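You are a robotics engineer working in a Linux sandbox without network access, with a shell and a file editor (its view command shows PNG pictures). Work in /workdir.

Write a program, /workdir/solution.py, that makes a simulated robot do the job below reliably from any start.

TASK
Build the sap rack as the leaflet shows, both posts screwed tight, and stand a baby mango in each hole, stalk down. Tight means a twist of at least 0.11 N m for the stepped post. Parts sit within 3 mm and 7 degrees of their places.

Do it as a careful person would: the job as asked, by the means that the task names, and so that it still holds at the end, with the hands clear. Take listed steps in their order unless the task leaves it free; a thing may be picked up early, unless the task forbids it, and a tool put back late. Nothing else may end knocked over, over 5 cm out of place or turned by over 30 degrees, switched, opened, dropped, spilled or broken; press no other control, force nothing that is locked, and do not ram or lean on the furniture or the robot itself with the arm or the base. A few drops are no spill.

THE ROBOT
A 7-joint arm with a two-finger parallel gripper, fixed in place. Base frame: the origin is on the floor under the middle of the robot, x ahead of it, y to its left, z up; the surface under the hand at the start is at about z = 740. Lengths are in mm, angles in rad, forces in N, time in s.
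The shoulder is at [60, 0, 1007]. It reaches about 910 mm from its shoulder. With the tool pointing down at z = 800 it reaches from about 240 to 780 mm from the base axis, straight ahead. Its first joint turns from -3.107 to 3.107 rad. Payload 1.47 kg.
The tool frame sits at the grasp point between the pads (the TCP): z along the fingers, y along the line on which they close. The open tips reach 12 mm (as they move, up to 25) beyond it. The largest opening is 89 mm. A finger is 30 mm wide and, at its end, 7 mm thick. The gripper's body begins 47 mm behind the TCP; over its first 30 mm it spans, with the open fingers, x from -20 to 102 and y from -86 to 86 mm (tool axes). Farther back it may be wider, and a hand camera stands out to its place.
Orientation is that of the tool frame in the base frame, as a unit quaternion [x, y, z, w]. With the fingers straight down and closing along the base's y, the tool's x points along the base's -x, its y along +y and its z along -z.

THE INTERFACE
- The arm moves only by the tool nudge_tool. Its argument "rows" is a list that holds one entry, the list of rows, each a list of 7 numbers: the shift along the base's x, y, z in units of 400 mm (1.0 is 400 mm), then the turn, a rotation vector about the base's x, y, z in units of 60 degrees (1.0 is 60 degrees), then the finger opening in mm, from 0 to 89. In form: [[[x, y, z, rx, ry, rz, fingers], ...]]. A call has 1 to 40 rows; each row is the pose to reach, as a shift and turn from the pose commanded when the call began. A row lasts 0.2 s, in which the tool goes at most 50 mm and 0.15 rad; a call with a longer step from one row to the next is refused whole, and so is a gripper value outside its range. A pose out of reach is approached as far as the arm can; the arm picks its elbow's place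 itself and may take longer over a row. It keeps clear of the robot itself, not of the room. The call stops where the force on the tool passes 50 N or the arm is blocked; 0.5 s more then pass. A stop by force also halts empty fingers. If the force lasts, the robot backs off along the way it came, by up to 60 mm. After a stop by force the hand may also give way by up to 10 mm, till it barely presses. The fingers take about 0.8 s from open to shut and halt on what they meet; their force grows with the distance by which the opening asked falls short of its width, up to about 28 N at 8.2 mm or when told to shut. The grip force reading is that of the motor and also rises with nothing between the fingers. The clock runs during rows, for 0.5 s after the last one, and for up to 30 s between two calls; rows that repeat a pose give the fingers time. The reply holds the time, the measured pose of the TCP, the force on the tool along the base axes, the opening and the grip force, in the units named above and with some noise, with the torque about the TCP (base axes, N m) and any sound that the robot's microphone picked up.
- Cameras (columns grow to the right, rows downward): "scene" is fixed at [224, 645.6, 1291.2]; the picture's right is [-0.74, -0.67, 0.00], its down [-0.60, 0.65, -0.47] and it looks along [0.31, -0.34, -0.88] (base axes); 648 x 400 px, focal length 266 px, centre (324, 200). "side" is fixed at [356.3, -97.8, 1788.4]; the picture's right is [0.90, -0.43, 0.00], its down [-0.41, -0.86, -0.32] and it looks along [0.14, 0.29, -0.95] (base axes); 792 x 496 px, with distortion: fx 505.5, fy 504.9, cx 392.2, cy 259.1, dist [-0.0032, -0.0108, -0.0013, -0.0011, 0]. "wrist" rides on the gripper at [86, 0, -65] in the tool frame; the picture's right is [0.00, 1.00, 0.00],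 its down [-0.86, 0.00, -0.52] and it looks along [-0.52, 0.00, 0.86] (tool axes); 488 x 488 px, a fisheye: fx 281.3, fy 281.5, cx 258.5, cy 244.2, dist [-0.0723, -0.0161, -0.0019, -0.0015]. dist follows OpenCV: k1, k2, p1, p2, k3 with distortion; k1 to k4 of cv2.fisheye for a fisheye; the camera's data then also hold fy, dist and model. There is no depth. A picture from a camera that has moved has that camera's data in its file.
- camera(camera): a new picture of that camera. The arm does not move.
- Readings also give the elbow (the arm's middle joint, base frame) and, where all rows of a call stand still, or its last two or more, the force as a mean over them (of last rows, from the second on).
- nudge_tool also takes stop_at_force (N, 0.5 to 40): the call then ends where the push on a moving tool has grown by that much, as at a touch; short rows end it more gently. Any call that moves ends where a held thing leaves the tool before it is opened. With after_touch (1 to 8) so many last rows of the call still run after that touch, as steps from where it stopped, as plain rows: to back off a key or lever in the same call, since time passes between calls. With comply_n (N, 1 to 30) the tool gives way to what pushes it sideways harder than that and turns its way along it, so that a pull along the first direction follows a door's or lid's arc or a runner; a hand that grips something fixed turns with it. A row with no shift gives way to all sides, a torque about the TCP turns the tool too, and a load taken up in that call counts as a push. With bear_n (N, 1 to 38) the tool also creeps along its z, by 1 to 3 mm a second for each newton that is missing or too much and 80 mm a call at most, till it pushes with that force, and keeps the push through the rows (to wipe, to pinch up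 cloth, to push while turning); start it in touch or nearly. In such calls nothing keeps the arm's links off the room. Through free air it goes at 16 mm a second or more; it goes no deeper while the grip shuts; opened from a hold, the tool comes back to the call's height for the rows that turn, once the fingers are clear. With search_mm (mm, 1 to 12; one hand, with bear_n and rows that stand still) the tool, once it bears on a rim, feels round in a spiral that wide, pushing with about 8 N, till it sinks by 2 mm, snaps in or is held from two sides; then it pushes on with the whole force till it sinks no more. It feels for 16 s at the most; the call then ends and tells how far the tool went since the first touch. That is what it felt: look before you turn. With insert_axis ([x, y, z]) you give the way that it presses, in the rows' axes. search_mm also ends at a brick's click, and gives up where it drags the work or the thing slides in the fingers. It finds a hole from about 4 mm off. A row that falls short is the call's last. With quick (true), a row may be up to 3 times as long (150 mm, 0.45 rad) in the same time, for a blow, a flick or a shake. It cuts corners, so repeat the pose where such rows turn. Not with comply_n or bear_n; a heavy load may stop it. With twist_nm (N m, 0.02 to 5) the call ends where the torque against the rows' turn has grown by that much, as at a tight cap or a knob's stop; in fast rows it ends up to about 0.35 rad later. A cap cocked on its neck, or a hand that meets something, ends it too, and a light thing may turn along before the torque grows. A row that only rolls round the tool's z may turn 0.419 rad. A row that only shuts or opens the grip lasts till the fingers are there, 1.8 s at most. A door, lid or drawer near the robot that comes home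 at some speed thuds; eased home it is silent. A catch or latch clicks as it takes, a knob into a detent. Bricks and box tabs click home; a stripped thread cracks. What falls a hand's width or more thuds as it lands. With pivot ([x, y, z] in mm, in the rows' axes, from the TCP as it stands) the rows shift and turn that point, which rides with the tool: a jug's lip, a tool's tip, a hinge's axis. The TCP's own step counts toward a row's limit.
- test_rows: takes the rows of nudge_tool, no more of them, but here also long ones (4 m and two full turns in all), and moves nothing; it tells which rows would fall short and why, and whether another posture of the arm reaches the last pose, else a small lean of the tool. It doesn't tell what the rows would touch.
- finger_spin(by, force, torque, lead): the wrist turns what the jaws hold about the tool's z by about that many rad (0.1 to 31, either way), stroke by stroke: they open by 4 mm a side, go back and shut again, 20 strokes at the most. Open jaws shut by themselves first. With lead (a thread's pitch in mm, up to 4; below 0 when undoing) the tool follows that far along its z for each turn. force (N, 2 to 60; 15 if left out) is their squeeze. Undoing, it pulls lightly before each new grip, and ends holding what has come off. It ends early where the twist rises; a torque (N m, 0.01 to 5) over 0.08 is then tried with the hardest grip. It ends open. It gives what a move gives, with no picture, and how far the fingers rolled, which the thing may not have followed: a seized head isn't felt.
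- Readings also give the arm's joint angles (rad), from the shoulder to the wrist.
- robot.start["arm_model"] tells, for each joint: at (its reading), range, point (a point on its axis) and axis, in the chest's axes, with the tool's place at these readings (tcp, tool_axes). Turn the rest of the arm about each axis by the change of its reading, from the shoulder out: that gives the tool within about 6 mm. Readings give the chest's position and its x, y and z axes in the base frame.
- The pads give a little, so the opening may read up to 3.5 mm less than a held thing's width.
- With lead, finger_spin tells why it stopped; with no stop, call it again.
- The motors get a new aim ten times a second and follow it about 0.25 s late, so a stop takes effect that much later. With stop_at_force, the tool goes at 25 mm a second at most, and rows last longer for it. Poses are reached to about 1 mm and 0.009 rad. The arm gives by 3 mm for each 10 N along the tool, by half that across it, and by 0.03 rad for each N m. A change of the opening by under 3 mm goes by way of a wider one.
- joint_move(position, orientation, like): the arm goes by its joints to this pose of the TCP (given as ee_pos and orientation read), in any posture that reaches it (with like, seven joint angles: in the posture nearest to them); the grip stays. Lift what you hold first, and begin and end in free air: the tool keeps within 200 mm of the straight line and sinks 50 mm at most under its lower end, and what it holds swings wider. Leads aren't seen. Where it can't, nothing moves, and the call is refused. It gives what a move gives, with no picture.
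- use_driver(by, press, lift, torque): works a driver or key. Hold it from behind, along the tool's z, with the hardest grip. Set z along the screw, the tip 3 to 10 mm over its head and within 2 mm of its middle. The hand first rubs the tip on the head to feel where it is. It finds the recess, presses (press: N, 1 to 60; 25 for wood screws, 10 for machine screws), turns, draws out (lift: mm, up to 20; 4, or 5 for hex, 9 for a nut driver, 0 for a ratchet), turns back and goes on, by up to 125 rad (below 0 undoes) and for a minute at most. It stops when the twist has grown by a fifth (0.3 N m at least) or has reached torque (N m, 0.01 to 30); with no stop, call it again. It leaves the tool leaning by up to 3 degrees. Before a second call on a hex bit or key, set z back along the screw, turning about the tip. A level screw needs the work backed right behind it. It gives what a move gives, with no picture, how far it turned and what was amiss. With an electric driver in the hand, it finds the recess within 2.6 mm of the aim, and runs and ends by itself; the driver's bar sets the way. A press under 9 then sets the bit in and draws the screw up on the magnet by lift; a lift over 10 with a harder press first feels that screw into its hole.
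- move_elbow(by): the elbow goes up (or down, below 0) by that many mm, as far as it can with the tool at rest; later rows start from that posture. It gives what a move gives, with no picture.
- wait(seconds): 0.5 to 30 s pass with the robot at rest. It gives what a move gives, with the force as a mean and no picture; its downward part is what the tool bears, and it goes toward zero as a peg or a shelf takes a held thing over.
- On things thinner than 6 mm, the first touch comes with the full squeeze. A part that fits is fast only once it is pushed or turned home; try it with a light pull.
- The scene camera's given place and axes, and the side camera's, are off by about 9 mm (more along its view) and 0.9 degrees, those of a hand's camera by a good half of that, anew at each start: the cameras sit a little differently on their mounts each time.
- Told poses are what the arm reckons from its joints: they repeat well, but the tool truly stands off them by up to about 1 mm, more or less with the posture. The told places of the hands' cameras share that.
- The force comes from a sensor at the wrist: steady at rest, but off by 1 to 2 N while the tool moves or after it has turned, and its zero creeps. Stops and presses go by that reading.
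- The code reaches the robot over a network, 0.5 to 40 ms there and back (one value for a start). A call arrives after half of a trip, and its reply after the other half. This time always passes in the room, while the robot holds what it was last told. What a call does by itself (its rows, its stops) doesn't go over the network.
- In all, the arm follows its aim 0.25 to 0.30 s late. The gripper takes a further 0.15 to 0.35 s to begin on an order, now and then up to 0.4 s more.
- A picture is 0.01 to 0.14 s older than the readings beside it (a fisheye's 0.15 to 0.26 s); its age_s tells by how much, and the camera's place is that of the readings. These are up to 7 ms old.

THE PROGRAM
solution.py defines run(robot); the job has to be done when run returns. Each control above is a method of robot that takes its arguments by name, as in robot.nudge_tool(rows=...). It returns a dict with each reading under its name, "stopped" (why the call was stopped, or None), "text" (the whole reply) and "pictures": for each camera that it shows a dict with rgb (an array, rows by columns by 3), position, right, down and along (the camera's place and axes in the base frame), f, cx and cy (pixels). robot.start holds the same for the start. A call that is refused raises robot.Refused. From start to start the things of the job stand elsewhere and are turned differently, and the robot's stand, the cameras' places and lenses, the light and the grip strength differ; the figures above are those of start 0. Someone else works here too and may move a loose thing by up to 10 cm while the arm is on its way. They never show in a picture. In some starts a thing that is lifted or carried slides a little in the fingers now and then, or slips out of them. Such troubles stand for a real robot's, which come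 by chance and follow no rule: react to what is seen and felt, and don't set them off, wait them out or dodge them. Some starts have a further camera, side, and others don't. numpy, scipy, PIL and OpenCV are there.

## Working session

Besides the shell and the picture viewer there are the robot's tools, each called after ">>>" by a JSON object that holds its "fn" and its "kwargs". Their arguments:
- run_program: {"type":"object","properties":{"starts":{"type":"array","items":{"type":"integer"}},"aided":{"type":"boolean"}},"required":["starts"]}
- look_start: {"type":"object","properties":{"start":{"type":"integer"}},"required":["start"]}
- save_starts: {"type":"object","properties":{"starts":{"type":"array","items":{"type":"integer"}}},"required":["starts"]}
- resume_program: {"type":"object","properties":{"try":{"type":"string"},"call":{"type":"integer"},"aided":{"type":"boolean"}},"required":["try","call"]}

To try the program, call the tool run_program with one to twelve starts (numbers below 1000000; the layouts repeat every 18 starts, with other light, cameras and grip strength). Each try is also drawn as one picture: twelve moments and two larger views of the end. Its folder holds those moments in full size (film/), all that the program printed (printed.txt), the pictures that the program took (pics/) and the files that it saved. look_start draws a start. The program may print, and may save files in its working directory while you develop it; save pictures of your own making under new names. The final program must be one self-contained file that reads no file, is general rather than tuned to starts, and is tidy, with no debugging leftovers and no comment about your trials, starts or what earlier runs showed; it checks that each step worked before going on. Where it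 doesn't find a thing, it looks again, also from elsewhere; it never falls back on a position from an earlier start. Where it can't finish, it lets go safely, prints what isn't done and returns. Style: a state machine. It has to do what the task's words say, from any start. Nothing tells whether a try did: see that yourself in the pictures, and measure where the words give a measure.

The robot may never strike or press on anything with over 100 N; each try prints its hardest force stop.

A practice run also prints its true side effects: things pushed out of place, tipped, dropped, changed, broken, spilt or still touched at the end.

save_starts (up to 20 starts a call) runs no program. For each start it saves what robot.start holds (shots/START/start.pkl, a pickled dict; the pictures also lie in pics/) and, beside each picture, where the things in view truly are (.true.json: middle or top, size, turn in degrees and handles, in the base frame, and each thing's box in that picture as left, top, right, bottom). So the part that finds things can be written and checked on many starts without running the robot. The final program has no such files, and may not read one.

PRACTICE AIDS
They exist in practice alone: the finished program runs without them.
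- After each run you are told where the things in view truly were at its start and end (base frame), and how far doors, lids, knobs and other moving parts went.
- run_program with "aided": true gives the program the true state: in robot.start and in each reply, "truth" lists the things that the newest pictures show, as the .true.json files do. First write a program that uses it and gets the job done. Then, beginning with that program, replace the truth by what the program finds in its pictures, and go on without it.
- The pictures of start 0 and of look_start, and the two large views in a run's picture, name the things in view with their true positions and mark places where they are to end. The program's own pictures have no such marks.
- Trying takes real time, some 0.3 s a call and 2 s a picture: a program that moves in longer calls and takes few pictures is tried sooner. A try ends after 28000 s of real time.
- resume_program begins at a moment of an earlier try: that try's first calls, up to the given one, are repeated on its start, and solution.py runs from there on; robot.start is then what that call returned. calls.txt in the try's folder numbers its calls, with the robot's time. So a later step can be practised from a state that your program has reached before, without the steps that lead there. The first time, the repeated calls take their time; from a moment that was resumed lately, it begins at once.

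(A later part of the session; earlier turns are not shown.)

```bash
cd /workdir; cat src/c_vision.py src/d_find.py
```

```text
# ---------------------------------------------------------------- pictures

CUES = {'light': (0.33, 0.33, 0.33), 'dark': (-0.1, -0.9, 0.1), 'blue': (-1, 0, 1), 'green': (-1.7, 2.4, -0.7),
        'not blue': (-0.5, 2, -1.5), 'paper': (2, -1.3, 0), 'orange': (1, -0.5, -0.5),
        'colour': ((0.27, 0.27, 0.27), (-1.6, 1.6, 0), (0, 1, -1))}


def finger_reach(gap):
    """How far the fingertips stand beyond the TCP at this opening."""
    return 25 - 13 * (max(gap - 5, 0) / 84) ** 2.2


def hand_boxes(gap):
    """The fingers, their links and the palm as (low corner, high corner) in the tool frame."""
    y, tip = gap / 2, finger_reach(gap)
    side = [((-15, y, tip - 12), (15, y + 7, tip)), ((-15, y, tip - 38), (15, y + 12, tip - 12)),
            ((-15, y - 3, tip - 52), (15, y + 21, tip - 36)), ((-9, y, tip - 90), (9, y + 43, tip - 48))]
    mirrored = [((a[0], -b[1], a[2]), (b[0], -a[1], b[2])) for a, b in side]
    return side + mirrored + [((-24, y, -100), (24, y + 26, -47)) for y in (-52, -26, 0, 26)]


def sample(image, uv):
    uv = np.asarray(uv, np.float32)
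    grid = uv.reshape(-1, uv.shape[-2], 2) if uv.ndim > 2 else uv[:, None]
    values = cv2.remap(image, grid, None, cv2.INTER_LINEAR, borderMode=cv2.BORDER_CONSTANT)
    return values.reshape(uv.shape[:-1] + image.shape[2:])


def camera_pose(picture):
    return axes_pose(picture['right'], picture['along'], picture['position'])


class View:
    """A picture by the hand's fisheye. `mount` corrects its told pose, alike for all pictures."""

    def __init__(self, picture, mount, tool, gap):
        self.told = camera_pose(picture)
        self.mount, self.tool = mount, tool
        self.focal = np.array([picture['f'], picture.get('fy', picture['f'])])
        self.centre = np.array([picture['cx'], picture['cy']])
        self.bend = picture['dist'][:4]
        self.rgb = cv2.GaussianBlur(picture['rgb'].astype(np.float32) / 255, (0, 0), 0.6)
        self.cues = {}
        self.open = np.zeros(self.rgb.shape[:2], np.float32)
        self.open[4:-4, 4:-4] = 1
        self.mask_hand(gap)

    @property
    def pose(self):
        return self.told @ self.mount.correction

    def project(self, points):
        p = local(self.pose, points)
        radius = length(p[..., :2]) + 1e-9
        angle = np.arctan2(radius, p[..., 2])
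        bent = np.where(angle < 1.3, angle * np.polyval([*self.bend[::-1], 1], angle ** 2), 3 * angle)
        return self.centre + self.focal * p[..., :2] * (bent / radius)[..., None]

    def mask_hand(self, gap):
        rows, columns = np.indices(self.open.shape)
        self.open[np.hypot(columns - self.centre[0], rows - self.centre[1]) > 0.92 * self.focal[0]] = 0
        slack = 1.5 if self.mount.known else 6.0
        for low, high in hand_boxes(gap):
            ticks = [np.linspace(a - slack, b + slack, 4) for a, b in zip(low, high)]
            uv = self.project(place(self.tool, np.array(list(itertools.product(*ticks)))))
            cv2.fillConvexPoly(self.open, cv2.convexHull(np.round(uv).astype(np.int32)), 0)

    def cue(self, name):
        """A picture in which the named quality of a thing is high."""
        if name not in self.cues:
            self.cues[name] = np.log(self.rgb + 0.035) @ np.array(CUES[name], np.float32).T
            if name == 'green':
                self.cues[name] = np.minimum(self.cues[name], self.cue('not blue') + 0.45)
        return self.cues[name]

    def plan(self, image, points):
        """The image at these points in space, and whether each of them is in sight."""
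        uv = self.project(points)
        return sample(image, uv), sample(self.open, uv) > 0.99


@dataclass
class Mount:
    correction: np.ndarray
    known: bool = False


# ---------------------------------------------------------------- fitting shapes to pictures

@dataclass
class Match:
    """Outline points, the pixels that each moves per mm, and how far off its edge was found."""
    points: np.ndarray
    slope: np.ndarray
    offset: np.ndarray
    strength: np.ndarray


def visible_outline(thing, view, others):
    eye = view.pose[:3, 3]
    points, normals = thing.shape.outline(local(thing.pose, eye))
    world = place(thing.pose, points)
    keep = sample(view.open, view.project(world)) > 0.99 if len(world) else np.zeros(0, bool)
    for other in others:
        sight = thing.middle - eye
        nearest = eye + sight * np.clip((other.middle - eye) @ sight / (sight @ sight), 0, 1)
        if other is not thing and keep.any() and length(other.middle - nearest) < other.shape.size + thing.shape.size:
            ray = unit(eye - world[keep])
            first = np.maximum(np.sum((other.middle - world[keep]) * ray, 1) - other.shape.size, 3)
            along = np.minimum(first[:, None] + np.arange(0, 137, 3.0), length(eye - world[keep])[:, None])
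            keep[keep] = other.distance(world[keep, None] + ray[:, None] * along[..., None]).min(1) > 1.0
    return points[keep], normals[keep]


def match_edges(thing, view, outline, reach):
    """Looks across the outline, `reach` pixels to each side, for the picture's edges."""
    points, normals = place(thing.pose, outline[0]), outline[1] @ thing.pose[:3, :3].T
    uv = view.project(points)
    jacobian = np.stack([view.project(points + step) - uv for step in 0.1 * np.eye(3)], -1) * 10
    tangent = np.einsum('nij,nj->ni', jacobian, unit(np.cross(normals, points - view.pose[:3, 3])))
    across = unit(np.column_stack([tangent[:, 1], -tangent[:, 0]]))
    across *= np.sign(np.einsum('ni,nij,nj->n', across, jacobian, normals))[:, None]
    ticks = np.arange(-reach - 2.5, reach + 2.6, 0.5)
    lines = uv[:, None] + ticks[:, None] * across[:, None]

    def profile(image):
        return sum(sample(image, lines + k * unit(tangent)[:, None]) for k in (-1, 0, 1)) / 3

    cue = profile(view.cue(thing.shape.cue))
    rise = cue[:, :-4] - cue[:, 4:]
    rise = length(rise) if rise.ndim == 3 else rise
    rise = (rise * (sample(view.open, lines)[:, 2:-2] > 0.99))[:, 3:-3]
    middle = ticks[5:-5]
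    appeal = np.sqrt(np.maximum(rise, 0)) * np.exp(-0.5 * (middle / (reach + 1)) ** 2)
    if thing.shape is TRAY:                     # the outermost of the rim's several edges
        appeal = (rise > 0.1) * (rise >= cv2.dilate(rise, np.ones((1, 3)))) * (middle + reach + 1)
    best = np.argmax(appeal, 1)
    rows = np.arange(len(points))[:, None]
    strength = rise[rows[:, 0], best] * (best > 0) * (best < len(middle) - 1)
    colours = profile(view.rgb)[rows, best[:, None] + np.arange(1, 10)]
    steps = np.maximum(np.einsum('nkc,nc->nk', np.diff(colours, axis=1), colours[:, -1] - colours[:, 0]), 0) ** 2
    offset = middle[best] + steps @ np.arange(-1.75, 2, 0.5) / (steps.sum(1) + 1e-12)
    return Match(points, np.einsum('ni,nij->nj', across, jacobian), offset, strength)


def held_near(start, shift, tilt, spin=None, height=None, pivot=(0, 0, 0)):
    """A prior that keeps a thing near a pose: its point `pivot` in place, and its tilt and spin about its own z axis."""
    weights = np.zeros((6, 6))
    weights[:3] = np.hstack([np.eye(3), np.cross(np.eye(3), start[:3, :3] @ pivot).T]) / np.array([[shift], [shift], [height or shift]])
    weights[3:, 3:] = np.diag(1 / np.array([tilt, tilt, spin or tilt])) @ start[:3, :3].T
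    return start, weights


def fit(things, views, priors, reaches=(8, 4, 2), others=(), mount=None):
    """Moves the things (and the camera's mount, if given) till their outlines meet the pictures' edges."""
    size = 6 * len(things) + 6
    for reach in reaches:
        pairs = [(k, piece, view, visible_outline(piece, view, others))
                 for k, thing in enumerate(things) for piece in thing.pieces for view in views]
        for _ in range(3):
            rows, offsets, weights = [np.zeros((0, size))], [[]], [[]]
            for k, piece, view, outline in pairs:
                if len(outline[0]) < 4:
                    continue
                m = match_edges(piece, view, outline, reach)
                row = np.zeros((len(m.points), size))
                row[:, 6 * k:6 * k + 6] = np.hstack([m.slope, np.cross(m.points - things[k].at, m.slope)])
                if view.mount is mount:
                    R, eye = view.pose[:3, :3], view.pose[:3, 3]
                    row[:, -6:] = -np.hstack([m.slope @ R, np.cross(m.points - eye, m.slope) @ R])
                rows.append(row)
                offsets.append(m.offset)
                weights.append(np.clip(m.strength / 0.25, 0, 1))
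            A, b, w = np.vstack(rows), np.concatenate(offsets), np.concatenate(weights)
            pulls = [(k, weight, np.r_[start[:3, 3] - things[k].at, turn_between(things[k].pose, start)])
                     for k, (start, weight) in enumerate(priors)]
            drift = np.zeros(6) if mount is None else -np.r_[mount.correction[:3, 3], turn_between(pose(), mount.correction)]
            pulls.append((len(things), np.diag([1 / 6] * 3 + [1 / 0.015] * 3), drift))
            H, g = np.zeros((size, size)), np.zeros(size)
            for k, weight, error in pulls:
                H[6 * k:6 * k + 6, 6 * k:6 * k + 6] = weight.T @ weight
                g[6 * k:6 * k + 6] = weight.T @ weight @ error
            step = np.zeros(size)
            for scale in (0.6, 0.3, 0.2, 0.2):
                robust = w / (1 + ((b - A @ step) / (0.2 + scale * reach)) ** 2) ** 2
                step = np.linalg.solve(H + A.T @ (A * robust[:, None]), g + A.T @ (robust * b))
            for k, thing in enumerate(things):
                thing.move_to(stepped(thing.pose, step[6 * k:6 * k + 6]))
            if mount is not None:
                mount.correction = mount.correction @ stepped(pose(), step[-6:])


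def matches_of(thing, views, others):
    outlines = [(piece, view, visible_outline(piece, view, others)) for piece in thing.pieces for view in views]
    return [match_edges(piece, view, outline, 4) for piece, view, outline in outlines if len(outline[0]) > 3]


def edge_support(thing, views, others):
    """How many points of a thing's outline lie on the pictures' edges, and how many are in sight."""
    shares = [np.clip(m.strength / 0.2, 0, 1) * (np.abs(m.offset) < np.maximum(1.2, 0.9 * length(m.slope)))
              for m in matches_of(thing, views, others)]
    return sum(share.sum() for share in shares), sum(map(len, shares))


# ---------------------------------------------------------------- finding things

class Chart:
    """A square patch seen from above at any height, merged from several pictures."""

    def __init__(self, views, centre, half, step):
        ticks = np.arange(-half, half + 1, step)
        self.views, self.step, self.levels = views, step, {}
        self.xy = np.stack(np.meshgrid(ticks + centre[0], ticks + centre[1]), -1)

    def blur(self, image, mm):
        return cv2.GaussianBlur(image, (0, 0), mm / self.step)

    def under(self, things):
        """The part of the chart that these things cover."""
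        covered = np.zeros(self.xy.shape[:2], np.uint8)
        for thing in things:
            cells = (place(thing.pose, thing.shape.skin)[:, :2] - self.xy[0, 0]) / self.step
            cv2.fillConvexPoly(covered, cv2.convexHull(cells.astype(np.int32)), 1)
        return covered > 0

    def on(self, thing):
        """The chart's x and y in a thing's frame."""
        return np.moveaxis((self.xy - thing.at[:2]) @ thing.pose[:2, :2], -1, 0)

    def level(self, z, cue):
        """Three layers: the edges' doubled direction (two of them), and where the cue stands out."""
        if (z, cue) not in self.levels:
            points = np.dstack([self.xy, np.full(self.xy.shape[:2], z)])
            total, weights = 0, 1e-3
            for view in self.views:
                uv = view.project(points)
                seen = cv2.erode((sample(view.open, uv) > 0.99).astype(np.float32), np.ones((5, 5)))
                colours = self.blur(sample(view.cue('colour'), uv), 2)
                dx, dy = (cv2.Sobel(colours, -1, *d) / (8 * self.step) for d in ((1, 0), (0, 1)))
                xx, yy, xy = ((a * b).sum(-1) for a, b in ((dx, dx), (dy, dy), (dx, dy)))
                edges = np.dstack([xx - yy, 2 * xy]) / (xx + yy + 0.012 ** 2)[..., None]
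                value = sample(view.cue(cue), uv)
                sight = view.pose[:3, 3] - points
                weight = seen * np.maximum(sight[..., 2], 0) ** 2 * 300 ** 2 / length(sight) ** 4
                usual = np.median(value[weight >= 0.1 * weight.max()])
                around = np.maximum(self.blur(value * seen, 35) / (self.blur(seen, 35) + 1e-6), usual)
                contrast = np.tanh(np.maximum(value - around, 0) / 0.4)
                total, weights = total + np.dstack([edges, contrast]) * weight[..., None], weights + weight
            self.levels[z, cue] = (total / weights[..., None]).astype(np.float32)
        return self.levels[z, cue]


@dataclass
class Stance:
    """A way in which a shape rests on a level surface, and how to spot it there."""
    shape: Shape
    rest: np.ndarray
    levels: tuple
    turns: np.ndarray
    size: float
    cue: str
    cue_share: float

    def templates(self, step):
        """For each level, a picture of the shape's edge directions and of its inside less its surround."""
        count = int((self.size + 25) / step)
        ticks = np.arange(-count, count + 1) * step
        xy = np.stack(np.meshgrid(ticks, ticks), -1)
        points, normals = self.shape.outline(local(self.rest, [1, 1, 1500]))
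        points, normals = place(self.rest, points), unit((normals @ self.rest[:3, :3].T)[:, :2])
        for z in self.levels:
            near = np.abs(points[:, 2] - z) < 16
            edges = np.zeros(xy.shape, np.float32)
            for p, n in zip(np.round(points[near, :2] / step).astype(int) + count, normals[near]):
                edges[p[1], p[0]] += np.array([n[0] ** 2 - n[1] ** 2, 2 * n[0] * n[1]]) / near.sum()
            depth = self.shape.distance(local(self.rest, np.dstack([xy, np.full(xy.shape[:2], z)])))
            inside, around = depth < 0, (depth > 3) & (depth < 18)
            region = inside / max(inside.sum(), 1) - around / max(around.sum(), 1)
            yield z, np.dstack([cv2.GaussianBlur(edges, (0, 0), 0.8) * (1 - self.cue_share), region * self.cue_share]).astype(np.float32)

    def candidates(self, chart, floor, allowed, count):
        """The poses on the chart that suit this stance best."""
        best, best_yaw = np.full(chart.xy.shape[:2], -9.0), np.zeros(chart.xy.shape[:2])
        layers = [(cv2.split(chart.level(floor + z, self.cue)), template) for z, template in self.templates(chart.step)]
        for yaw in self.turns:
            score = 0
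            for maps, template in layers:
                middle = (len(template) - 1) / 2
                a, b, region = cv2.split(cv2.warpAffine(template, cv2.getRotationMatrix2D((middle, middle), -np.degrees(yaw), 1), template.shape[:2]))
                c, s = np.cos(2 * yaw), np.sin(2 * yaw)
                for image, kernel in zip(maps, (c * a - s * b, s * a + c * b, region)):
                    score = score + cv2.filter2D(image, -1, kernel, borderType=cv2.BORDER_CONSTANT) / len(layers)
            for side in (-1, 1):        # what goes on beyond its ends is a long edge, and not the thing
                onward = np.array([[1, 0, np.cos(yaw)], [0, 1, np.sin(yaw)]]) * [1, 1, side * 1.6 * self.size / chart.step]
                score = score - 0.5 * cv2.warpAffine(np.maximum(score, 0), onward, score.shape[::-1])
            best_yaw[score > best] = yaw
            best = np.maximum(best, score)
        best[~allowed] = -9
        found = []
        while len(found) < count and best.max() > 0.08:
            peak = np.unravel_index(np.argmax(best), best.shape)
            found.append((best[peak], Thing(self.shape, flat_pose([*chart.xy[peak], floor], best_yaw[peak]) @ self.rest)))
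            best[length(chart.xy - chart.xy[peak]) < 35] = -9
        return found


def lying(slope, height):
    """The pose of a long thing on its side, z along x and sloping down by `slope`, y up."""
    return axes_pose([0, 1, 0], [np.cos(slope), 0, -np.sin(slope)], (0, 0, height))


STANCES = {
    REST: [Stance(REST, pose(position=z * UP), (z + 2,), full_turn(2, 180), 228, 'blue', 0.7) for z in (6, 40, 75)],
    GUIDE: [Stance(GUIDE, pose(position=z * UP), (z + 2,), full_turn(2, 180), 228, 'light', 0.6) for z in (6, 45, 88)],
    TRAY: [Stance(TRAY, pose(), (3,), full_turn(2, 180), 242, 'light', 0.4)],
    LEAFLET: [Stance(LEAFLET, pose(), (2,), full_turn(3), 285, 'paper', 0.6)],
    SHIRTS: [Stance(SHIRTS, pose(), (10, 30), full_turn(3, 180), 236, 'orange', 0.7)],
    MANGO: [Stance(MANGO, lying(0.105, z), (z,), full_turn(12), 56, 'green', 0.5) for z in (23.5, 110)],
    POST: [Stance(POST, lying(0.103, 14.1) @ pose(position=(0, 0, -40)), (13,), full_turn(12), 64, 'dark', 0.7),
           Stance(POST, pose(), (12, 45, 70), full_turn(1, 1), 16, 'dark', 1.0)],
}


def likeness(thing, views, others):
    """How well the pictures bear out a thing at its pose, from 0 to 1. Too little outline in sight counts against it."""
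    on_edges, in_sight = edge_support(thing, views, others)
    return on_edges / max(in_sight, 25)


def belied(thing, view, others):
    """Whether a picture shows that a thing is not at its pose. Too little outline in sight counts for it."""
    on_edges, in_sight = edge_support(thing, [view], others)
    return in_sight - on_edges > 0.6 * max(in_sight, 55)


def is_green(thing, view):
    colours, seen = view.plan(view.rgb, place(thing.pose, 0.6 * thing.shape.skin))
    red, green, blue = np.log(np.median(colours[seen], 0) + 0.035) if seen.any() else np.zeros(3)
    return green > red + 0.08 and green > blue - 0.15


def best_views(thing, views, others, count):
    """The pictures that show most of a thing, largest."""
    def worth(view):
        points = place(thing.pose, visible_outline(thing, view, others)[0])
        return np.sum(1 / length(points - view.pose[:3, 3]))
    ranked = sorted(((worth(view), k) for k, view in enumerate(views)), reverse=True)
    return [views[k] for value, k in ranked[:count] if value > 0.2 * ranked[0][0]]


def resting_prior(thing):
    """Leaves a thing free to slide and turn on its surface, and a little to rock."""
    if thing.shape is MANGO and thing.stands:
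        return held_near(thing.pose, 1.5, 0.15, 0.4, 2, Mango.SEAT_POINT)
    if thing.shape is POST and thing.stands:
        return held_near(thing.pose, 25, 0.01, 0.001, 2)
    rock = {MANGO: 0.15, POST: 0.02, REST: 0.15, GUIDE: 0.05}.get(thing.shape, 0.002)
    return thing.pose, np.diag(1 / np.array([25, 25, {TRAY: 1, SHIRTS: 0.1}.get(thing.shape, 5), rock, rock, 0.4]))


def misfit(thing, views, others):
    """The outline's mean distance from the pictures' edges in mm, with missing edges counted as far."""
    errors = [np.where(m.strength > 0.06, np.minimum(np.abs(m.offset) / length(m.slope), 2), 2) for m in matches_of(thing, views, others)]
    return np.concatenate(errors).mean() if errors else 2.0


def settle(thing, views, others, reaches=(10, 5, 3, 2)):
    """Fits a resting thing, trying the ways round that look alike from afar. Gives its likeness."""
    views = best_views(thing, views, others, 3)
    ways = [thing.pose]
    if thing.shape is MANGO:
        ways += [thing.pose @ HALF_TURN]
    if thing.shape in (MANGO, POST) and abs(thing.axis[2]) < 0.5:
        across = turn(np.pi * unit(UP - thing.axis * thing.axis[2]))
        ways += [pose(across @ T[:3, :3], thing.middle - across @ T[:3, :3] @ thing.shape.middle) for T in ways]
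    if thing.shape is POST and not thing.stands:        # its shadow is as dark as it is
        ways = [shifted(T, aside * np.cross(UP, thing.axis)) for T in ways for aside in (-8, 0, 8)]
        reaches = reaches[1:]
    fitted = []
    for way in ways:
        thing.pose = way
        fit([thing], views, [resting_prior(thing)], reaches, others)
        fitted.append((misfit(thing, views, others) if len(ways) > 1 else 0, thing.pose))
    thing.pose = min(fitted, key=lambda pair: pair[0])[1]
    resting = -7 < place(thing.pose, thing.shape.skin)[:, 2].min() - TABLE < 125
    coloured = thing.shape is not MANGO or bool(views) and is_green(thing, views[0])
    thing.likeness = likeness(thing, views, others) * resting * coloured
    return thing.likeness


def seated_mango(seat, spin, lean=(0, 0, 0)):
    """The pose of a mango in a seat, turned by `spin` and leaning by a rotation vector."""
    return seat @ pose(turn(lean) @ turn(spin * UP) @ turn([0, 0.04, 0]), Mango.SEAT_POINT[2] * UP) @ pose(position=-Mango.SEAT_POINT)


def spin_in(seat, thing):
    return heading(thing.pose[:3, 0] @ seat[:3, :3])


def settle_in_seat(mango, seat, views, others):
    """Fits a mango that stands in a hole, trying the ways it may lean. Gives its likeness."""
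    spin, fitted = spin_in(seat, mango), []
    leans = [(0, 0, 0), (0.16, 0, 0), (-0.16, 0, 0), (0, 0.16, 0), (0, -0.16, 0)]
    for turned, lean in itertools.product((0, np.pi / 2, -np.pi / 2, np.pi), leans):
        mango.pose = seated_mango(seat, spin + turned, lean)
        fit([mango], views, [resting_prior(mango)], (8, 4, 2), others)
        fitted.append((misfit(mango, views, others), mango.pose))
        if lean == leans[-1] and min(error for error, _ in fitted) < 0.6:
            break
    mango.pose = min(fitted, key=lambda pair: pair[0])[1]
    mango.likeness = likeness(mango, views, others)
    return mango.likeness


def fit_in_hand(shape, hold, view, gap, others):
    """The part between the pads as the picture shows it, or None if the fingers hide it. It may have slid or swung."""
    shape, fitted = shape.gripped(hold[:3, 1], gap), []
    if len(visible_outline(Thing(shape, view.tool @ inverse(hold)), view, others)[0]) < 20:
        return None
    weights = np.diag(1 / np.array([1.5, 1, 1.5, 0.02, 0.04, 0.02])) @ np.kron(np.eye(2), view.tool[:3, :3].T)
    for slide, swing in [(0, 0), (0, 0.25), (0, -0.25), (12, 0), (0, 0.55), (0, -0.55)]:
        thing = Thing(shape, shifted(view.tool @ pose(turn([0, swing, 0])) @ inverse(hold), -slide * UP))
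        for reaches in ((14, 7), (4, 3)):
            fit([thing], [view], [(thing.pose, weights)], reaches, others)
        thing.likeness = likeness(thing, [view], others)
        fitted.append(thing)
        if thing.likeness > 0.75:
            break
    return max(fitted, key=lambda thing: thing.likeness + 0.12 * (thing is fitted[0]))


def discover(shape, chart, allowed, others, count, least):
    """Up to `count` new things of a shape on the chart's allowed part, the likeliest first."""
    suspects = []
    for stance in STANCES[shape]:
        for score, thing in stance.candidates(chart, TABLE + (0 if shape in (LEAFLET, SHIRTS) else 6), allowed, count + 7):
            if settle(thing, chart.views, others) > least:
                suspects.append((thing.likeness + 0.5 * score, thing))
    found = []
    for _, thing in sorted(suspects, key=lambda pair: -pair[0]):
        core = place(thing.pose, (thing.shape.skin + thing.shape.middle) / 2)
        if not any(np.mean(other.distance(core) < 0) > 0.15 for other in found + [o for o in others if o.shape is not BOARD]):
            found.append(thing)
    return found[:count]
```

```bash
cd /workdir; cat src/e_arm.py src/f_plan.py
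```

```text
# ---------------------------------------------------------------- the arm

class Setback(Exception):
    """A step did not work out."""


def tool_pose(reading):
    return pose(Rotation.from_quat(reading['orientation']).as_matrix(), reading['ee_pos'])


class Kinematics:
    """The chain of joints, from the model that the robot tells. Works on many postures at once."""
    STRAIGHT_ELBOW, EASY_MARGIN = 0.4, 0.65
    WRISTS = [(0, 1.1, -2), (0, 1.1, 0), (0, 1.1, 2), (1.5, 0.9, -1.5), (-1.5, 0.9, 1.5), (1.2, 0.6, 1.8), (-1.2, 0.6, -1.8)]

    def __init__(self, start):
        model = start['arm_model']
        chest = pose(np.transpose(start['chest axes']), start['chest position'])
        self.at = np.array(model['at'])
        self.low, self.high = np.array(model['range']).T
        self.low[3] = self.STRAIGHT_ELBOW
        self.points, self.axes = place(chest, model['point']), unit(model['axis']) @ chest[:3, :3].T
        self.tool = chest @ pose(np.transpose(model['tool_axes']), model['tcp'])
        self.shoulder = self.points[1]
        self.twists = np.zeros((7, 4, 4))
        self.twists[:, :3, :3] = np.cross(np.eye(3), self.axes[:, None])
        self.twists[:, :3, 3] = np.cross(self.points, self.axes)

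    def forward(self, joints):
        """The tool's poses, and for each joint a point on its axis and that axis."""
        T, points, axes = np.tile(np.eye(4), (len(joints), 1, 1)), [], []
        for j, twist in enumerate(self.twists):
            points.append(T[:, :3, :3] @ self.points[j] + T[:, :3, 3])
            axes.append(T[:, :3, :3] @ self.axes[j])
            angle = (joints[:, j] - self.at[j])[:, None, None]
            T = T @ (np.eye(4) + np.sin(angle) * twist + (1 - np.cos(angle)) * (twist @ twist))
        return T @ self.tool, np.stack(points, 1), np.stack(axes, 1)

    def within_reach(self, tools):
        """Whether the outstretched arm could bring its wrist to where each of these poses needs it."""
        wrist = local(self.tool, self.points[5])
        shoulder = np.einsum('ni,nij->nj', self.shoulder - tools[:, :3, 3], tools[:, :3, :3])
        stretch = length(self.points[3] - self.shoulder) + length(self.points[5] - self.points[3])
        return np.hypot(length(shoulder[:, :2]) - length(wrist[:2]), shoulder[:, 2] - wrist[2]) < stretch - 2

    def unease(self, joints):
        """For each joint, how far it is pressed toward a limit, or the elbow swung aside."""
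        beyond = joints - np.clip(joints, self.low + self.EASY_MARGIN, self.high - self.EASY_MARGIN)
        beyond[:, 2] += 0.15 * joints[:, 2]
        return beyond

    def solve(self, tools, joints, rounds=40, turned=1.0):
        """Postures for these poses, starting from the given ones, and their strain (inf if there is none).

        With `turned` at 0 only the positions count.
        """
        for k in range(rounds + 1):
            reached, points, axes = self.forward(joints)
            error = np.hstack([(tools - reached)[:, :3, 3] / 300, turned * turn_between(reached, tools)])[..., None]
            J = np.concatenate([np.cross(axes, reached[:, None, :3, 3] - points) / 300, turned * axes], 2)
            early = k < rounds - 6
            ease = -0.7 * early * turned * self.unease(joints)[..., None]
            Jt = J.transpose(0, 2, 1)
            step = (J @ np.linalg.solve(Jt @ J + (2e-3 if early else 1e-5) * np.eye(6), error - Jt @ ease) + ease)[..., 0]
            step *= 0.4 / np.maximum(np.abs(step).max(1, keepdims=True), 0.4)
            joints = np.clip(joints + step, self.low + 0.12, self.high - 0.12)
        return joints, np.where(length(error[..., 0]) < 2e-3, np.sum((self.unease(joints) / 0.3) ** 2, 1), np.inf)

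    def postures(self, tools, near):
        """The easiest posture for each pose, with a liking for those near a given one."""
        wrists = place_each(tools, np.array([[0, 0, -120.0]]))[:, 0] - self.shoulder
        seeds = np.array([[[heading(at), 0.2, 0, 1.9, *wrist] for wrist in self.WRISTS] for at in wrists]).reshape(-1, 7)
        joints, strain = self.solve(np.repeat(tools, len(self.WRISTS), 0), seeds)
        costs = (strain + 0.3 * length(joints - near)).reshape(len(tools), -1)
        best = np.arange(len(tools)) * len(self.WRISTS) + costs.argmin(1)
        return joints[best], costs.min(1)


class Arm:
    """The robot's controls in terms of tool poses. Moves give why they stopped early, or None."""

    def __init__(self, robot):
        self.robot = robot
        self.mount = Mount(pose())
        self.opening = 89.0
        self.take(robot.start)
        self.camera = inverse(self.pose) @ camera_pose(robot.start['pictures']['wrist'])

    def take(self, reading):
        self.reading, self.pose, self.joints = reading, tool_pose(reading), np.array(reading['joint angles'])
        self.gap, self.squeeze = reading['finger_gap'], reading['gripper_force']
        return reading['stopped']

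    def call(self, control, **arguments):
        try:
            return self.take(getattr(self.robot, control)(**arguments))
        except self.robot.Refused as refusal:
            raise Setback(f'the robot refused a move ({refusal})') from None

    def follow(self, poses, **options):
        rows = [[*(T[:3, 3] - self.pose[:3, 3]) / 400, *turn_between(self.pose, T) / (np.pi / 3), self.opening] for T in poses]
        return self.call('nudge_tool', rows=[np.array(rows).tolist()], **options)

    def move(self, goal, step=20.0, **options):
        """Goes in a straight line, by `step` mm a row."""
        change = np.r_[goal[:3, 3] - self.pose[:3, 3], turn_between(self.pose, goal)]
        count = int(np.clip(max(length(change[:3]) / step, length(change[3:]) / 0.08) + 1, 1, 39))
        return self.follow([stepped(self.pose, change * (k + 1) / count) for k in range(count)] + [goal], **options)

    def shift(self, shift, step=20.0, **options):
        return self.move(shifted(self.pose, shift), step, **options)

    def swing(self, tool, joints):
        quaternion = Rotation.from_matrix(tool[:3, :3]).as_quat()
        return self.call('joint_move', position=tool[:3, 3].tolist(), orientation=quaternion.tolist(), like=joints.tolist())

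    def fingers(self, opening, rows=3):
        self.opening = float(np.clip(opening, 0, 89))
        return self.follow([self.pose] * rows)

    def pinch(self, width):
        """Grips a soft thing of about this width gently, in one stroke if that is enough."""
        opening = width - 6
        for _ in range(6):
            if abs(opening - self.opening) < 3.2:       # the fingers make a smaller change only with a jerk
                self.fingers(opening + 7)
            self.fingers(opening)
            self.call('wait', seconds=0.5)
            if self.squeeze > 6.3:
                break
            opening -= (9.3 - self.squeeze) / 2.3

    def look(self):
        self.call('wait', seconds=0.5)
        return View(self.robot.camera(camera='wrist')['pictures']['wrist'], self.mount, self.pose, self.gap)


# ---------------------------------------------------------------- planning moves

WRIST_BOXES = [((-37, -52, -160), (37, 52, -100)), ((-58, -17, -125), (-35, 17, -85)), ((72, -16, -98), (106, 16, -62)),
               ((35, -12, -130), (80, 12, -90)), ((-42, -42, -290), (42, 42, -160))]


@lru_cache
def hand_balls(gap):
    """The hand, its camera and the wrist as rows of x, y, z and radius in the tool frame."""
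    balls = []
    for low, high in np.array(hand_boxes(gap) + WRIST_BOXES, float):
        radius = (high - low).min() / 2
        ticks = [np.linspace(a + radius, b - radius, int((b - a) / (2 * radius) + 0.99)) for a, b in zip(low, high)]
        balls += [(*p, radius) for p in itertools.product(*ticks)] + [(*p, 0) for p in itertools.product(*zip(low, high))]
    return np.array(balls)


class World:
    """What is known to stand on the table. A thing in the hand is not among them."""

    def __init__(self):
        self.things = []

    def of(self, shape):
        return [thing for thing in self.things if thing.shape is shape]

    def room(self, centres, radii, skip=(), floor_credit=0.0):
        """For each row of balls, its least distance to anything, up to 40 mm."""
        room = np.minimum(centres[..., 2] - radii - TABLE + floor_credit, 40)
        radii, centres = np.broadcast_to(radii, room.shape), centres.astype(np.float32)
        for thing in self.things:
            if thing not in skip:
                skin = place(thing.pose, thing.shape.skin)
                near = centres[..., 2] - radii < skin[:, 2].max() + 40
                near[near] = length(centres[near] - thing.middle) - radii[near] < thing.shape.size + 40
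                credit = floor_credit * (thing.shape is BOARD) - thing.shape.berth
                room[near] = np.minimum(room[near], thing.distance(centres[near]) - radii[near] + credit)
        return room.min(-1)


@dataclass
class Visit:
    """A pose for the hand, the straight way out of it, and the posture at that way's end."""
    index: int
    tool: np.ndarray
    way: np.ndarray
    joints: np.ndarray
    cost: float

    @property
    def hover(self):
        return shifted(self.tool, self.way)


class Planner:
    LEAST_ROOM, AMPLE_ROOM, TRAVEL_ROOM = 3.5, 12.0, 25.0

    def __init__(self, kinematics, world):
        self.kinematics, self.world = kinematics, world
        self.chance, self.whim = np.random.default_rng(0), 0.0

    def hand_room(self, tools, balls, skip=(), floor_credit=0.0):
        return self.world.room(place_each(tools, balls[:, :3]), balls[:, 3], skip, floor_credit)

    def arm_room(self, joints, balls):
        """The room that the forearm has among the things, and the hand beside the upper arm."""
        tools, points, _ = self.kinematics.forward(joints)
        shares = np.linspace(0, 1, 6)[:, None]
        upper, fore = (points[:, None, a] + shares * (points[:, None, b] - points[:, None, a]) for a, b in ((1, 3), (3, 5)))
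        front = balls[balls[:, 2] > -150][::3]
        beside = length(place_each(tools, front[:, :3])[:, :, None] - upper[:, None]).min(2) - front[:, 3] - 60
        return np.minimum(self.world.room(fore[:, 1:], 58.0), beside.min(1))

    def cramp(self, room):
        return np.where(room < self.LEAST_ROOM, np.inf, (np.maximum(self.AMPLE_ROOM - room, 0) / 5) ** 2)

    def visits(self, tools, ways, costs, gap, near, skip=(), most=150):
        """Those of the poses that the hand can go straight into and out of, cheapest first."""
        ways, balls = np.broadcast_to(ways, (len(tools), 3)), hand_balls(round(gap))
        costs = costs + self.whim * self.chance.random(len(tools))
        room = np.where(np.isfinite(costs) & self.kinematics.within_reach(tools), np.inf, 0)
        for share in (0, 0.08, 0.2, 0.4, 0.7, 1) if ways.any() else (0,):
            free = room >= self.LEAST_ROOM
            room[free] = np.minimum(room[free], self.hand_room(shifted(tools[free], share * ways[free]), balls, skip, 1.0))
        costs = costs + self.cramp(room)
        found = []
        for chosen in np.array_split(np.argsort(costs)[:np.isfinite(costs).sum()], range(most, 6 * most, most))[:-1]:
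            if len(found) >= most // 10 or not len(chosen):
                break
            inner, strain = self.kinematics.postures(tools[chosen], near)
            outer, outer_strain = self.kinematics.solve(shifted(tools[chosen], ways[chosen]), inner, 14)
            total = costs[chosen] + np.maximum(strain, outer_strain) + self.cramp(self.arm_room(inner, balls) - 10)
            total += np.maximum(np.abs(outer - inner).max(1) - 0.5, 0) * 10
            found += [Visit(k, tools[k], ways[k], q, cost) for k, q, cost in zip(chosen, outer, total) if np.isfinite(cost)]
        return sorted(found, key=lambda visit: visit.cost)

    def viewpoint(self, target, size, camera, near, taken):
        """Where to look at a place from: near, unhindered, and unlike the ways in `taken`."""
        ray = np.array([-np.sin(0.37), 0, np.cos(0.37)])
        choices = list(itertools.product(full_turn(30), (-1.05, -0.7, -0.35, 0, 0.3), (1, 1.35, 1.8)))
        tools = np.array([hand_down(target, yaw, pitch) @ pose(position=-camera[:3, 3] - ray * far * max(200, 1.25 * size))
                          for yaw, pitch, far in choices])
        sights = place_each(tools, camera[None, :3, 3]) - target
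        hidden = self.world.room(target + sights * np.linspace(0.55, 1, 12)[:, None], 0.0) < 20
        costs = np.array([4 * (far - 1) for _, _, far in choices]) + 10 * hidden + 3 * (unit(sights[:, 0])[:, 2] > 0.94)
        costs[self.hand_room(tools, hand_balls(89)) < 30] = np.inf
        for sight in taken:
            costs += 12 * np.maximum(0.65 - np.arccos(np.clip(unit(sights[:, 0]) @ unit(sight), -1, 1)), 0)
        visits = self.visits(tools, np.zeros(3), costs, 89, near, most=90)
        if not visits:
            raise Setback('a place cannot be looked at')
        return min(visits, key=lambda visit: visit.cost + 0.4 * length(visit.joints - near))

    def arcs(self, start, goal):
        """Ever higher ways from one posture to another, each a list of postures."""
        yield [start, goal]
        postures = np.linspace(start, goal, int(np.abs(goal - start).max() / 1.1) + 2)
        tools = self.kinematics.forward(postures)[0]
        ends = tools[[0, -1], :3, 3] - self.kinematics.shoulder * [1, 1, 0]
        radius, bearing, z = np.linspace(*[(length(at[:2]), heading(at), at[2]) for at in ends], len(postures)).T
        for height, farthest in itertools.product(TABLE + np.array([150, 185, 220, 270, 340, 430]), (680, 540, 420)):
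            out = np.clip(radius, 330, farthest)
            targets = np.column_stack([out * np.cos(bearing), out * np.sin(bearing), np.maximum(z, height)])
            targets[:, :2] += self.kinematics.shoulder[:2]
            moves = targets - tools[:, :3, 3]
            raised = self.kinematics.solve(shifted(tools, moves), postures, 12, turned=0)[0]
            yield [start, *raised[1:-1], goal]
            yield [start, *raised[int(length(moves[0]) < 15):len(raised) - int(length(moves[-1]) < 15)], goal]

    def route(self, start, goal, balls):
        """Postures to swing through from one posture to another, as low as is safe."""
        best = (-np.inf, None)
        for corners in self.arcs(start, goal):
            path = np.vstack([np.linspace(a, b, int(np.abs(b - a).max() / 0.04) + 3) for a, b in zip(corners, corners[1:])])
            tools = self.kinematics.forward(path)[0]
            room = np.minimum(self.hand_room(tools, balls), self.arm_room(path, balls))
            from_ends = [room[k] + 0.2 * length(tools[:, :3, 3] - tools[k, :3, 3]) for k in (0, -1)]
            spare = np.min(room - np.minimum(self.TRAVEL_ROOM, np.minimum(*from_ends)))
            best = max(best, (spare, corners), key=lambda pair: pair[0])
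            if spare > -3:
                break
        if best[0] < -12:
            raise Setback('there is no clear way for the arm')
        return [q for a, b in zip(best[1], best[1][1:]) for q in self.legs(a, b)]

    def legs(self, start, goal):
        """Halves a swing till the tool keeps near a straight line in each part."""
        at = self.kinematics.forward(np.linspace(start, goal, 9))[0][:, :3, 3]
        if length(at - np.linspace(at[0], at[-1], 9)).max() < 90 and at[:, 2].min() > min(at[0, 2], at[-1, 2]) - 25:
            return [goal]
        return self.legs(start, (start + goal) / 2) + self.legs((start + goal) / 2, goal)
```

```bash
cd /workdir; cat src/g_parts.py
```

```text
# ---------------------------------------------------------------- how each kind of part is held and where it goes

SEATS = ([(POST, (side * Rail.EYE_AT, 0, Tray.FLOOR)) for side in (-1, 1)]
         + [(rail, (0, 0, Tray.FLOOR + rail.seat)) for rail in (REST, GUIDE)]
         + [(MANGO, (k * Rail.PITCH, 0, 73.0)) for k in range(-2, 3)])


@dataclass
class Goal:
    """A pose at which to let a thing go: in a seat of the rack, or on the way to one."""
    pose: np.ndarray
    cost: float
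    seat: np.ndarray = None


@dataclass
class Transfer:
    """How to take hold of a thing, and the pull on it if it is only to be drawn along."""
    thing: Thing
    pick: Visit
    hold: np.ndarray
    opening: float
    cost: float
    pull: np.ndarray = None


def loaded_balls(shape, hold, gap):
    """The hand together with a thing in it."""
    return np.vstack([hand_balls(round(gap)), np.column_stack([local(hold, shape.skin), np.ones(len(shape.skin))])])


def slanted_hold(thing, slant, roll, along, inset, depth, width, rise=0.0, skew=0.0):
    """A hold on a long thing, the fingers at `slant` to its axis and rolled from above about it.

    The point at `along` on the axis lies `inset` from the pads' middle and `depth` behind their tips.
    """
    up = np.array([0, 1.0, 0]) if thing.stands else thing.pose[2, :3]
    frame = axes_pose(np.cross(up, UP), UP, along * UP) @ pose(turn([0, skew, 0]) @ turn(roll * UP)) @ pose(position=(0, rise, 0))
    c, s = np.cos(slant), np.sin(slant)
    return frame @ axes_pose([0, c, -s], [0, -s, -c], (0, 0, 0)) @ pose(position=(-inset, 0, depth - finger_reach(width)))


@dataclass
class Handling:
    """How a kind of part is held. A hold is the tool's pose in the part's frame."""
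    width: float            # of the part between the pads
    opening: float          # of the fingers on the way to it
    release: float          # of the fingers when they let go
    lift: float             # the straight way up from where it lies
    drop: float             # the straight way down to its goal
    doubt: float = 0.0      # a picture must show it to have slid by more than this to be believed
    DETOUR = 10.0

    def holds(self, thing):
        """Pairs of a hold and its cost; each also serves with the camera on the other side."""
        raise NotImplementedError

    def tugs(self, thing):
        """Like holds, but good enough only to draw the part along the table."""
        return []

    def seatings(self, hold, seat):
        """The goals in a seat for a part in this hold."""
        raise NotImplementedError

    def resting_places(self, hold, thing, site):
        """Goals from which a part is easier to take up again."""
        return []


class PostHandling(Handling):
    def lying_holds(self, thing, skews):
        """The pads' leading corner reaches `corner` mm past the axis."""
        return [(slanted_hold(thing, slant, roll, along, 0, (corner - 15 * abs(np.cos(slant))) / np.sin(slant), self.width, 0, skew),
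                 3 * abs(roll) + 12 * abs(skew) + (10 - corner) / 3 + 6 * (slant > 1.3))
                for slant in degrees(40, 50, 60, 70, 90, 102, 115, 125, 135) for roll in degrees(-20, -10, 0, 10, 20)
                for along in (48, 62) for corner in (6.5, 8.5) for skew in skews]

    def tugs(self, thing):
        return [] if thing.stands else self.lying_holds(thing, degrees(-40, -28, -15, 0, 15, 28, 40))

    def holds(self, thing):
        if not thing.stands:
            return self.lying_holds(thing, [0])
        above = [(slanted_hold(thing, 0, roll, 70, 0, finger_reach(self.width), self.width), 0) for roll in full_turn(15, 180)]
        return above + [(slanted_hold(thing, slant, roll, along, 0, 9, self.width), 1)
                        for slant in degrees(25, 45, 60, 72) for roll in full_turn(15) for along in (55, 68)]

    def seatings(self, hold, seat):
        return [Goal(seat @ flat_pose((0, 0, 0), yaw), 0, seat) for yaw in full_turn(30) if hold[2, 2] < -0.98]

    def resting_places(self, hold, thing, site):
        floors = [site.rack.pose @ pose(position=(x, 0, Tray.FLOOR)) for x in (-90, 0, 90)]
        goals = [Goal(floor @ flat_pose((0, 0, 0), yaw), self.DETOUR) for floor in floors for yaw in full_turn(20)]
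        if not thing.stands:
            goals += [Goal(floors[1] @ flat_pose((0, 0, 0), yaw) @ laid_level(thing), 2 * self.DETOUR) for yaw in (0, np.pi)]
        return goals


class RailHandling(Handling):
    def holds(self, thing):
        return [(hand_down((x, 0, finger_reach(self.width) + rise), 0), abs(x) / 15 + rise / 3)
                for x in (0, -38, 38, -90, 90) for rise in (1, 4.5, 8)]

    def seatings(self, hold, seat):
        return [Goal(way, 0, seat) for way in (seat, seat @ HALF_TURN)]


class MangoHandling(Handling):
    FINGER_ROOM = 4.6
    NEUTRAL_SLANT = 1.0         # let go from flatter fingers, it tips a little toward the hand

    def holds(self, thing):
        return [(slanted_hold(thing, slant, roll, -3 if slant < 1.6 else -8, 7 if slant < 1.6 else -7, 8.5, self.width, rise),
                 4 * abs(roll) + rise / 3 + 6 * min(abs(slant - self.NEUTRAL_SLANT), 0.5))
                for slant in degrees(35, 42, 50, 58, 66, 74, 84, 105, 125, 140) for roll in degrees(-30, -15, 0, 15, 30)
                for rise in (0, 3, 6)]

    def tugs(self, thing):
        return [(slanted_hold(thing, slant, roll, along, 7 * np.sign(np.cos(slant)), 8.5, self.width, rise, skew),
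                 4 * abs(roll) + 12 * abs(skew) + abs(along + 5) / 15 + rise / 3)
                for slant in degrees(35, 50, 65, 80, 100, 115, 130, 145) for roll in degrees(*range(-30, 31, 10))
                for skew in degrees(*range(-36, 37, 9)) for along in (-25, -5, 15) for rise in (0, 3, 6)]

    def seatings(self, hold, seat):
        if hold[2, 2] > 0:
            return []
        upright = seated_mango(pose(), 0)
        fingers = (upright @ hold)[:3, 2]
        tipping = np.clip(0.45 * (angle_between(fingers, -UP) - self.NEUTRAL_SLANT), 0, 0.075)
        upright = stepped(upright, np.r_[0, 0, 0, tipping * unit(np.cross(UP, fingers))])
        balls = hand_balls(round(self.width))
        lowest = np.min(place(upright @ hold, balls[:, :3])[:, 2] - balls[:, 3], where=length(balls[:, :3]) < 45, initial=99)
        plate = Tray.FLOOR + GUIDE.seat + Rail.PLATE - SEATS[-1][1][2]
        fall = max(plate + self.FINGER_ROOM - lowest, 0)
        return [Goal(seat @ flat_pose((fall + more) * UP, yaw) @ upright, max(fall + more - 30, 0) / 2.5, seat)
                for yaw in full_turn(15) for more in (0, 7) if fall + more < 45]

    def resting_places(self, hold, thing, site):
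        goals = []
        for x, y, yaw in itertools.product((-360, 360), (-100, 0, 100), full_turn(30)):
            rest = site.board.pose @ flat_pose((x, y, BOARD.height), yaw) @ laid_level(thing)
            outward = (rest[:3, 3] - site.shoulder) * [1, 1, 0]
            goals.append(Goal(rest, self.DETOUR + max(length(outward) - 480, 0) / 50 + 2 * (1 + rest[:3, 2] @ unit(outward))))
        return goals


def laid_level(thing):
    """A lying thing's pose on a level surface, with the same side up as it has now."""
    rest = STANCES[thing.shape][0].rest
    roll = heading(rest[2, :2]) - heading(thing.pose[2, :2])
    return rest @ pose(turn(roll * UP))


HANDLING = {POST: PostHandling(width=20, opening=34, release=34, lift=70, drop=45),
            REST: RailHandling(width=56, opening=68, release=68, lift=125, drop=110),
            GUIDE: RailHandling(width=78, opening=89, release=89, lift=70, drop=50),
            MANGO: MangoHandling(width=52, opening=70, release=58, lift=85, drop=90, doubt=3.5)}


class Site:
    """The rack on its board, and the transfers that build it up."""

    def __init__(self, planner, rack):
        self.planner, self.world, self.rack = planner, planner.world, rack
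        self.shoulder = planner.kinematics.shoulder
        self.board = Thing(BOARD, flat_pose([*rack.at[:2], TABLE], heading(rack.pose[:3, 0])))

    def open_seats(self):
        """The shapes still missing, in the leaflet's order, with their seats."""
        seats = [(shape, self.rack.pose @ pose(position=at)) for shape, at in SEATS]
        return [(shape, seat) for shape, seat in seats
                if not any(rider.shape is shape and length(rider.at - seat[:3, 3]) < 30 for rider in self.rack.riders)]

    def due(self, shape):
        """The seats that the leaflet's next step has for this shape."""
        seats = self.open_seats()
        return [seat for kind, seat in seats if kind is shape is seats[0][0]]

    def picks(self, thing, holds, opening, near):
        """The visits at which a thing can be gripped in one of these holds."""
        handling = HANDLING[thing.shape]
        pairs = [(thing.pose @ hold @ way, cost) for hold, cost in holds for way in (pose(), HALF_TURN)]
        if not pairs:
            return []
        tools, costs = (np.array(column, float) for column in zip(*pairs))
        ways = unit(UP - tools[:, :3, 1] * tools[:, 2:3, 1]) * handling.lift
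        shut_room = self.planner.hand_room(tools, hand_balls(round(handling.width)), [thing], 1.0)
        costs[shut_room < Planner.LEAST_ROOM] = np.inf
        for tool in thing.tried:
            costs += 4 * (length(turn_between(tools, tool)) < 0.5) * (length(tools[:, :3, 3] - tool[:3, 3]) < 25)
        return self.planner.visits(tools, ways, costs, opening, near)

    def placing(self, thing, hold, near, seated):
        """The best visit and goal for a thing in this hold: in a seat, or else at a resting place."""
        handling = HANDLING[thing.shape]
        if seated:
            goals = [goal for seat in self.due(thing.shape) for goal in handling.seatings(hold, seat)]
        else:
            goals = handling.resting_places(hold, thing, self)
        if not goals:
            return None
        poses, costs = np.array([goal.pose for goal in goals]), np.array([goal.cost for goal in goals], float)
        if seated:      # filling the holes side by side leaves each mango room to be straightened
            neighbours = [rider.at for rider in self.rack.riders if rider.shape is MANGO]
            costs += 3 * np.array([all(length(goal.seat[:3, 3] - at) > 100 for at in neighbours) for goal in goals]) * bool(neighbours)
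        else:
            below = self.rack if thing.shape is POST else self.board
            costs += 8 * (length(poses[:, :3, 3] - thing.came_from) < 30)
            costs += self.planner.cramp(self.world.room(place_each(poses, thing.shape.skin), 12.0, [thing, below], 40))
        visits = self.planner.visits(poses @ hold, handling.drop * UP, costs, handling.release, near, [thing], most=40)
        return (visits[0], goals[visits[0].index]) if visits else None

    def transfer(self, thing, near):
        """The cheapest way to bring a thing to its seat, or else nearer to that; None if there is none."""
        handling = HANDLING[thing.shape]
        picks, best = self.picks(thing, handling.holds(thing), handling.opening, near), None
        for seated, least in ((True, 3), (False, Handling.DETOUR)):
            tried = []
            for pick in picks:
                hold = inverse(thing.pose) @ pick.tool
                if len(tried) > 20 or best and pick.cost + least > best.cost:
                    break
                if any(length(turn_between(hold, other)) < 0.1 for other in tried) or seated and not handling.seatings(hold, pose()):
                    continue
                tried.append(hold)
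                placing = self.placing(thing, hold, pick.joints, seated)
                if placing and (not best or pick.cost + placing[0].cost < best.cost):
                    best = Transfer(thing, pick, hold, handling.opening, pick.cost + placing[0].cost)
        return best or self.haul(thing, near)

    def by_the_top(self, mango, near):
        """A way to take hold of a mango that stands in a hole. Where room is short, the hand leans less than it does."""
        upright = np.cross(UP, mango.pose[2, :3])
        holds = [(pose(turn(share * upright), (along / 15, 0, along)) @ slanted_hold(mango, 0, roll, 0, 0, 0, 46), along / 1.5 + 3 * share)
                 for roll in full_turn(10, 180) for along in (19, 21, 23, 25, 28, 31, 34, 38) for share in (0, 0.5, 1)]
        plans = [Transfer(mango, pick, inverse(mango.pose) @ pick.tool, opening, pick.cost + extra)
                 for opening, extra in ((60, 0), (53, 2)) for pick in self.picks(mango, holds, opening, near)[:1]]
        return min(plans, key=lambda plan: plan.cost, default=None)

    def blocker(self, thing, near):
        """A loose mango or post that keeps the hand from this thing, or None."""
        for other in list(self.world.things):
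            if other.shape in (MANGO, POST) and other not in self.rack.riders + [thing] and length(other.middle - thing.middle) < 250:
                self.world.things.remove(other)
                plan = self.transfer(thing, near)
                self.world.things.append(other)
                if plan:
                    return other
        return None

    def nearest_seat(self, thing):
        seats = [self.rack.pose @ pose(position=at) for shape, at in SEATS if shape is thing.shape]
        return min(seats, key=lambda seat: length(seat[:3, 3] - thing.at))

    def haul(self, thing, near):
        """A way to draw a thing along the table toward the robot."""
        inward, opening = unit((self.shoulder - thing.at) * [1, 1, 0]), min(HANDLING[thing.shape].opening + 28, 86)
        pulls = [turn(side * UP) @ inward * far + 11 * UP for far in (110, 70) for side in degrees(0, 25, -25, 50, -50)]
        for pick in self.picks(thing, HANDLING[thing.shape].tugs(thing), opening, near)[:10]:
            hold = inverse(thing.pose) @ pick.tool
            for pull in pulls:
                tools = np.array([shifted(pick.tool, pull * share + 11 * UP * (1 - share)) for share in (0.3, 0.6, 1)])
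                if self.planner.hand_room(tools, loaded_balls(thing.shape, hold, opening), [thing, self.board]).min() > 5:
                    return Transfer(thing, pick, hold, opening, pick.cost + 3 * Handling.DETOUR, pull)
        return None
```

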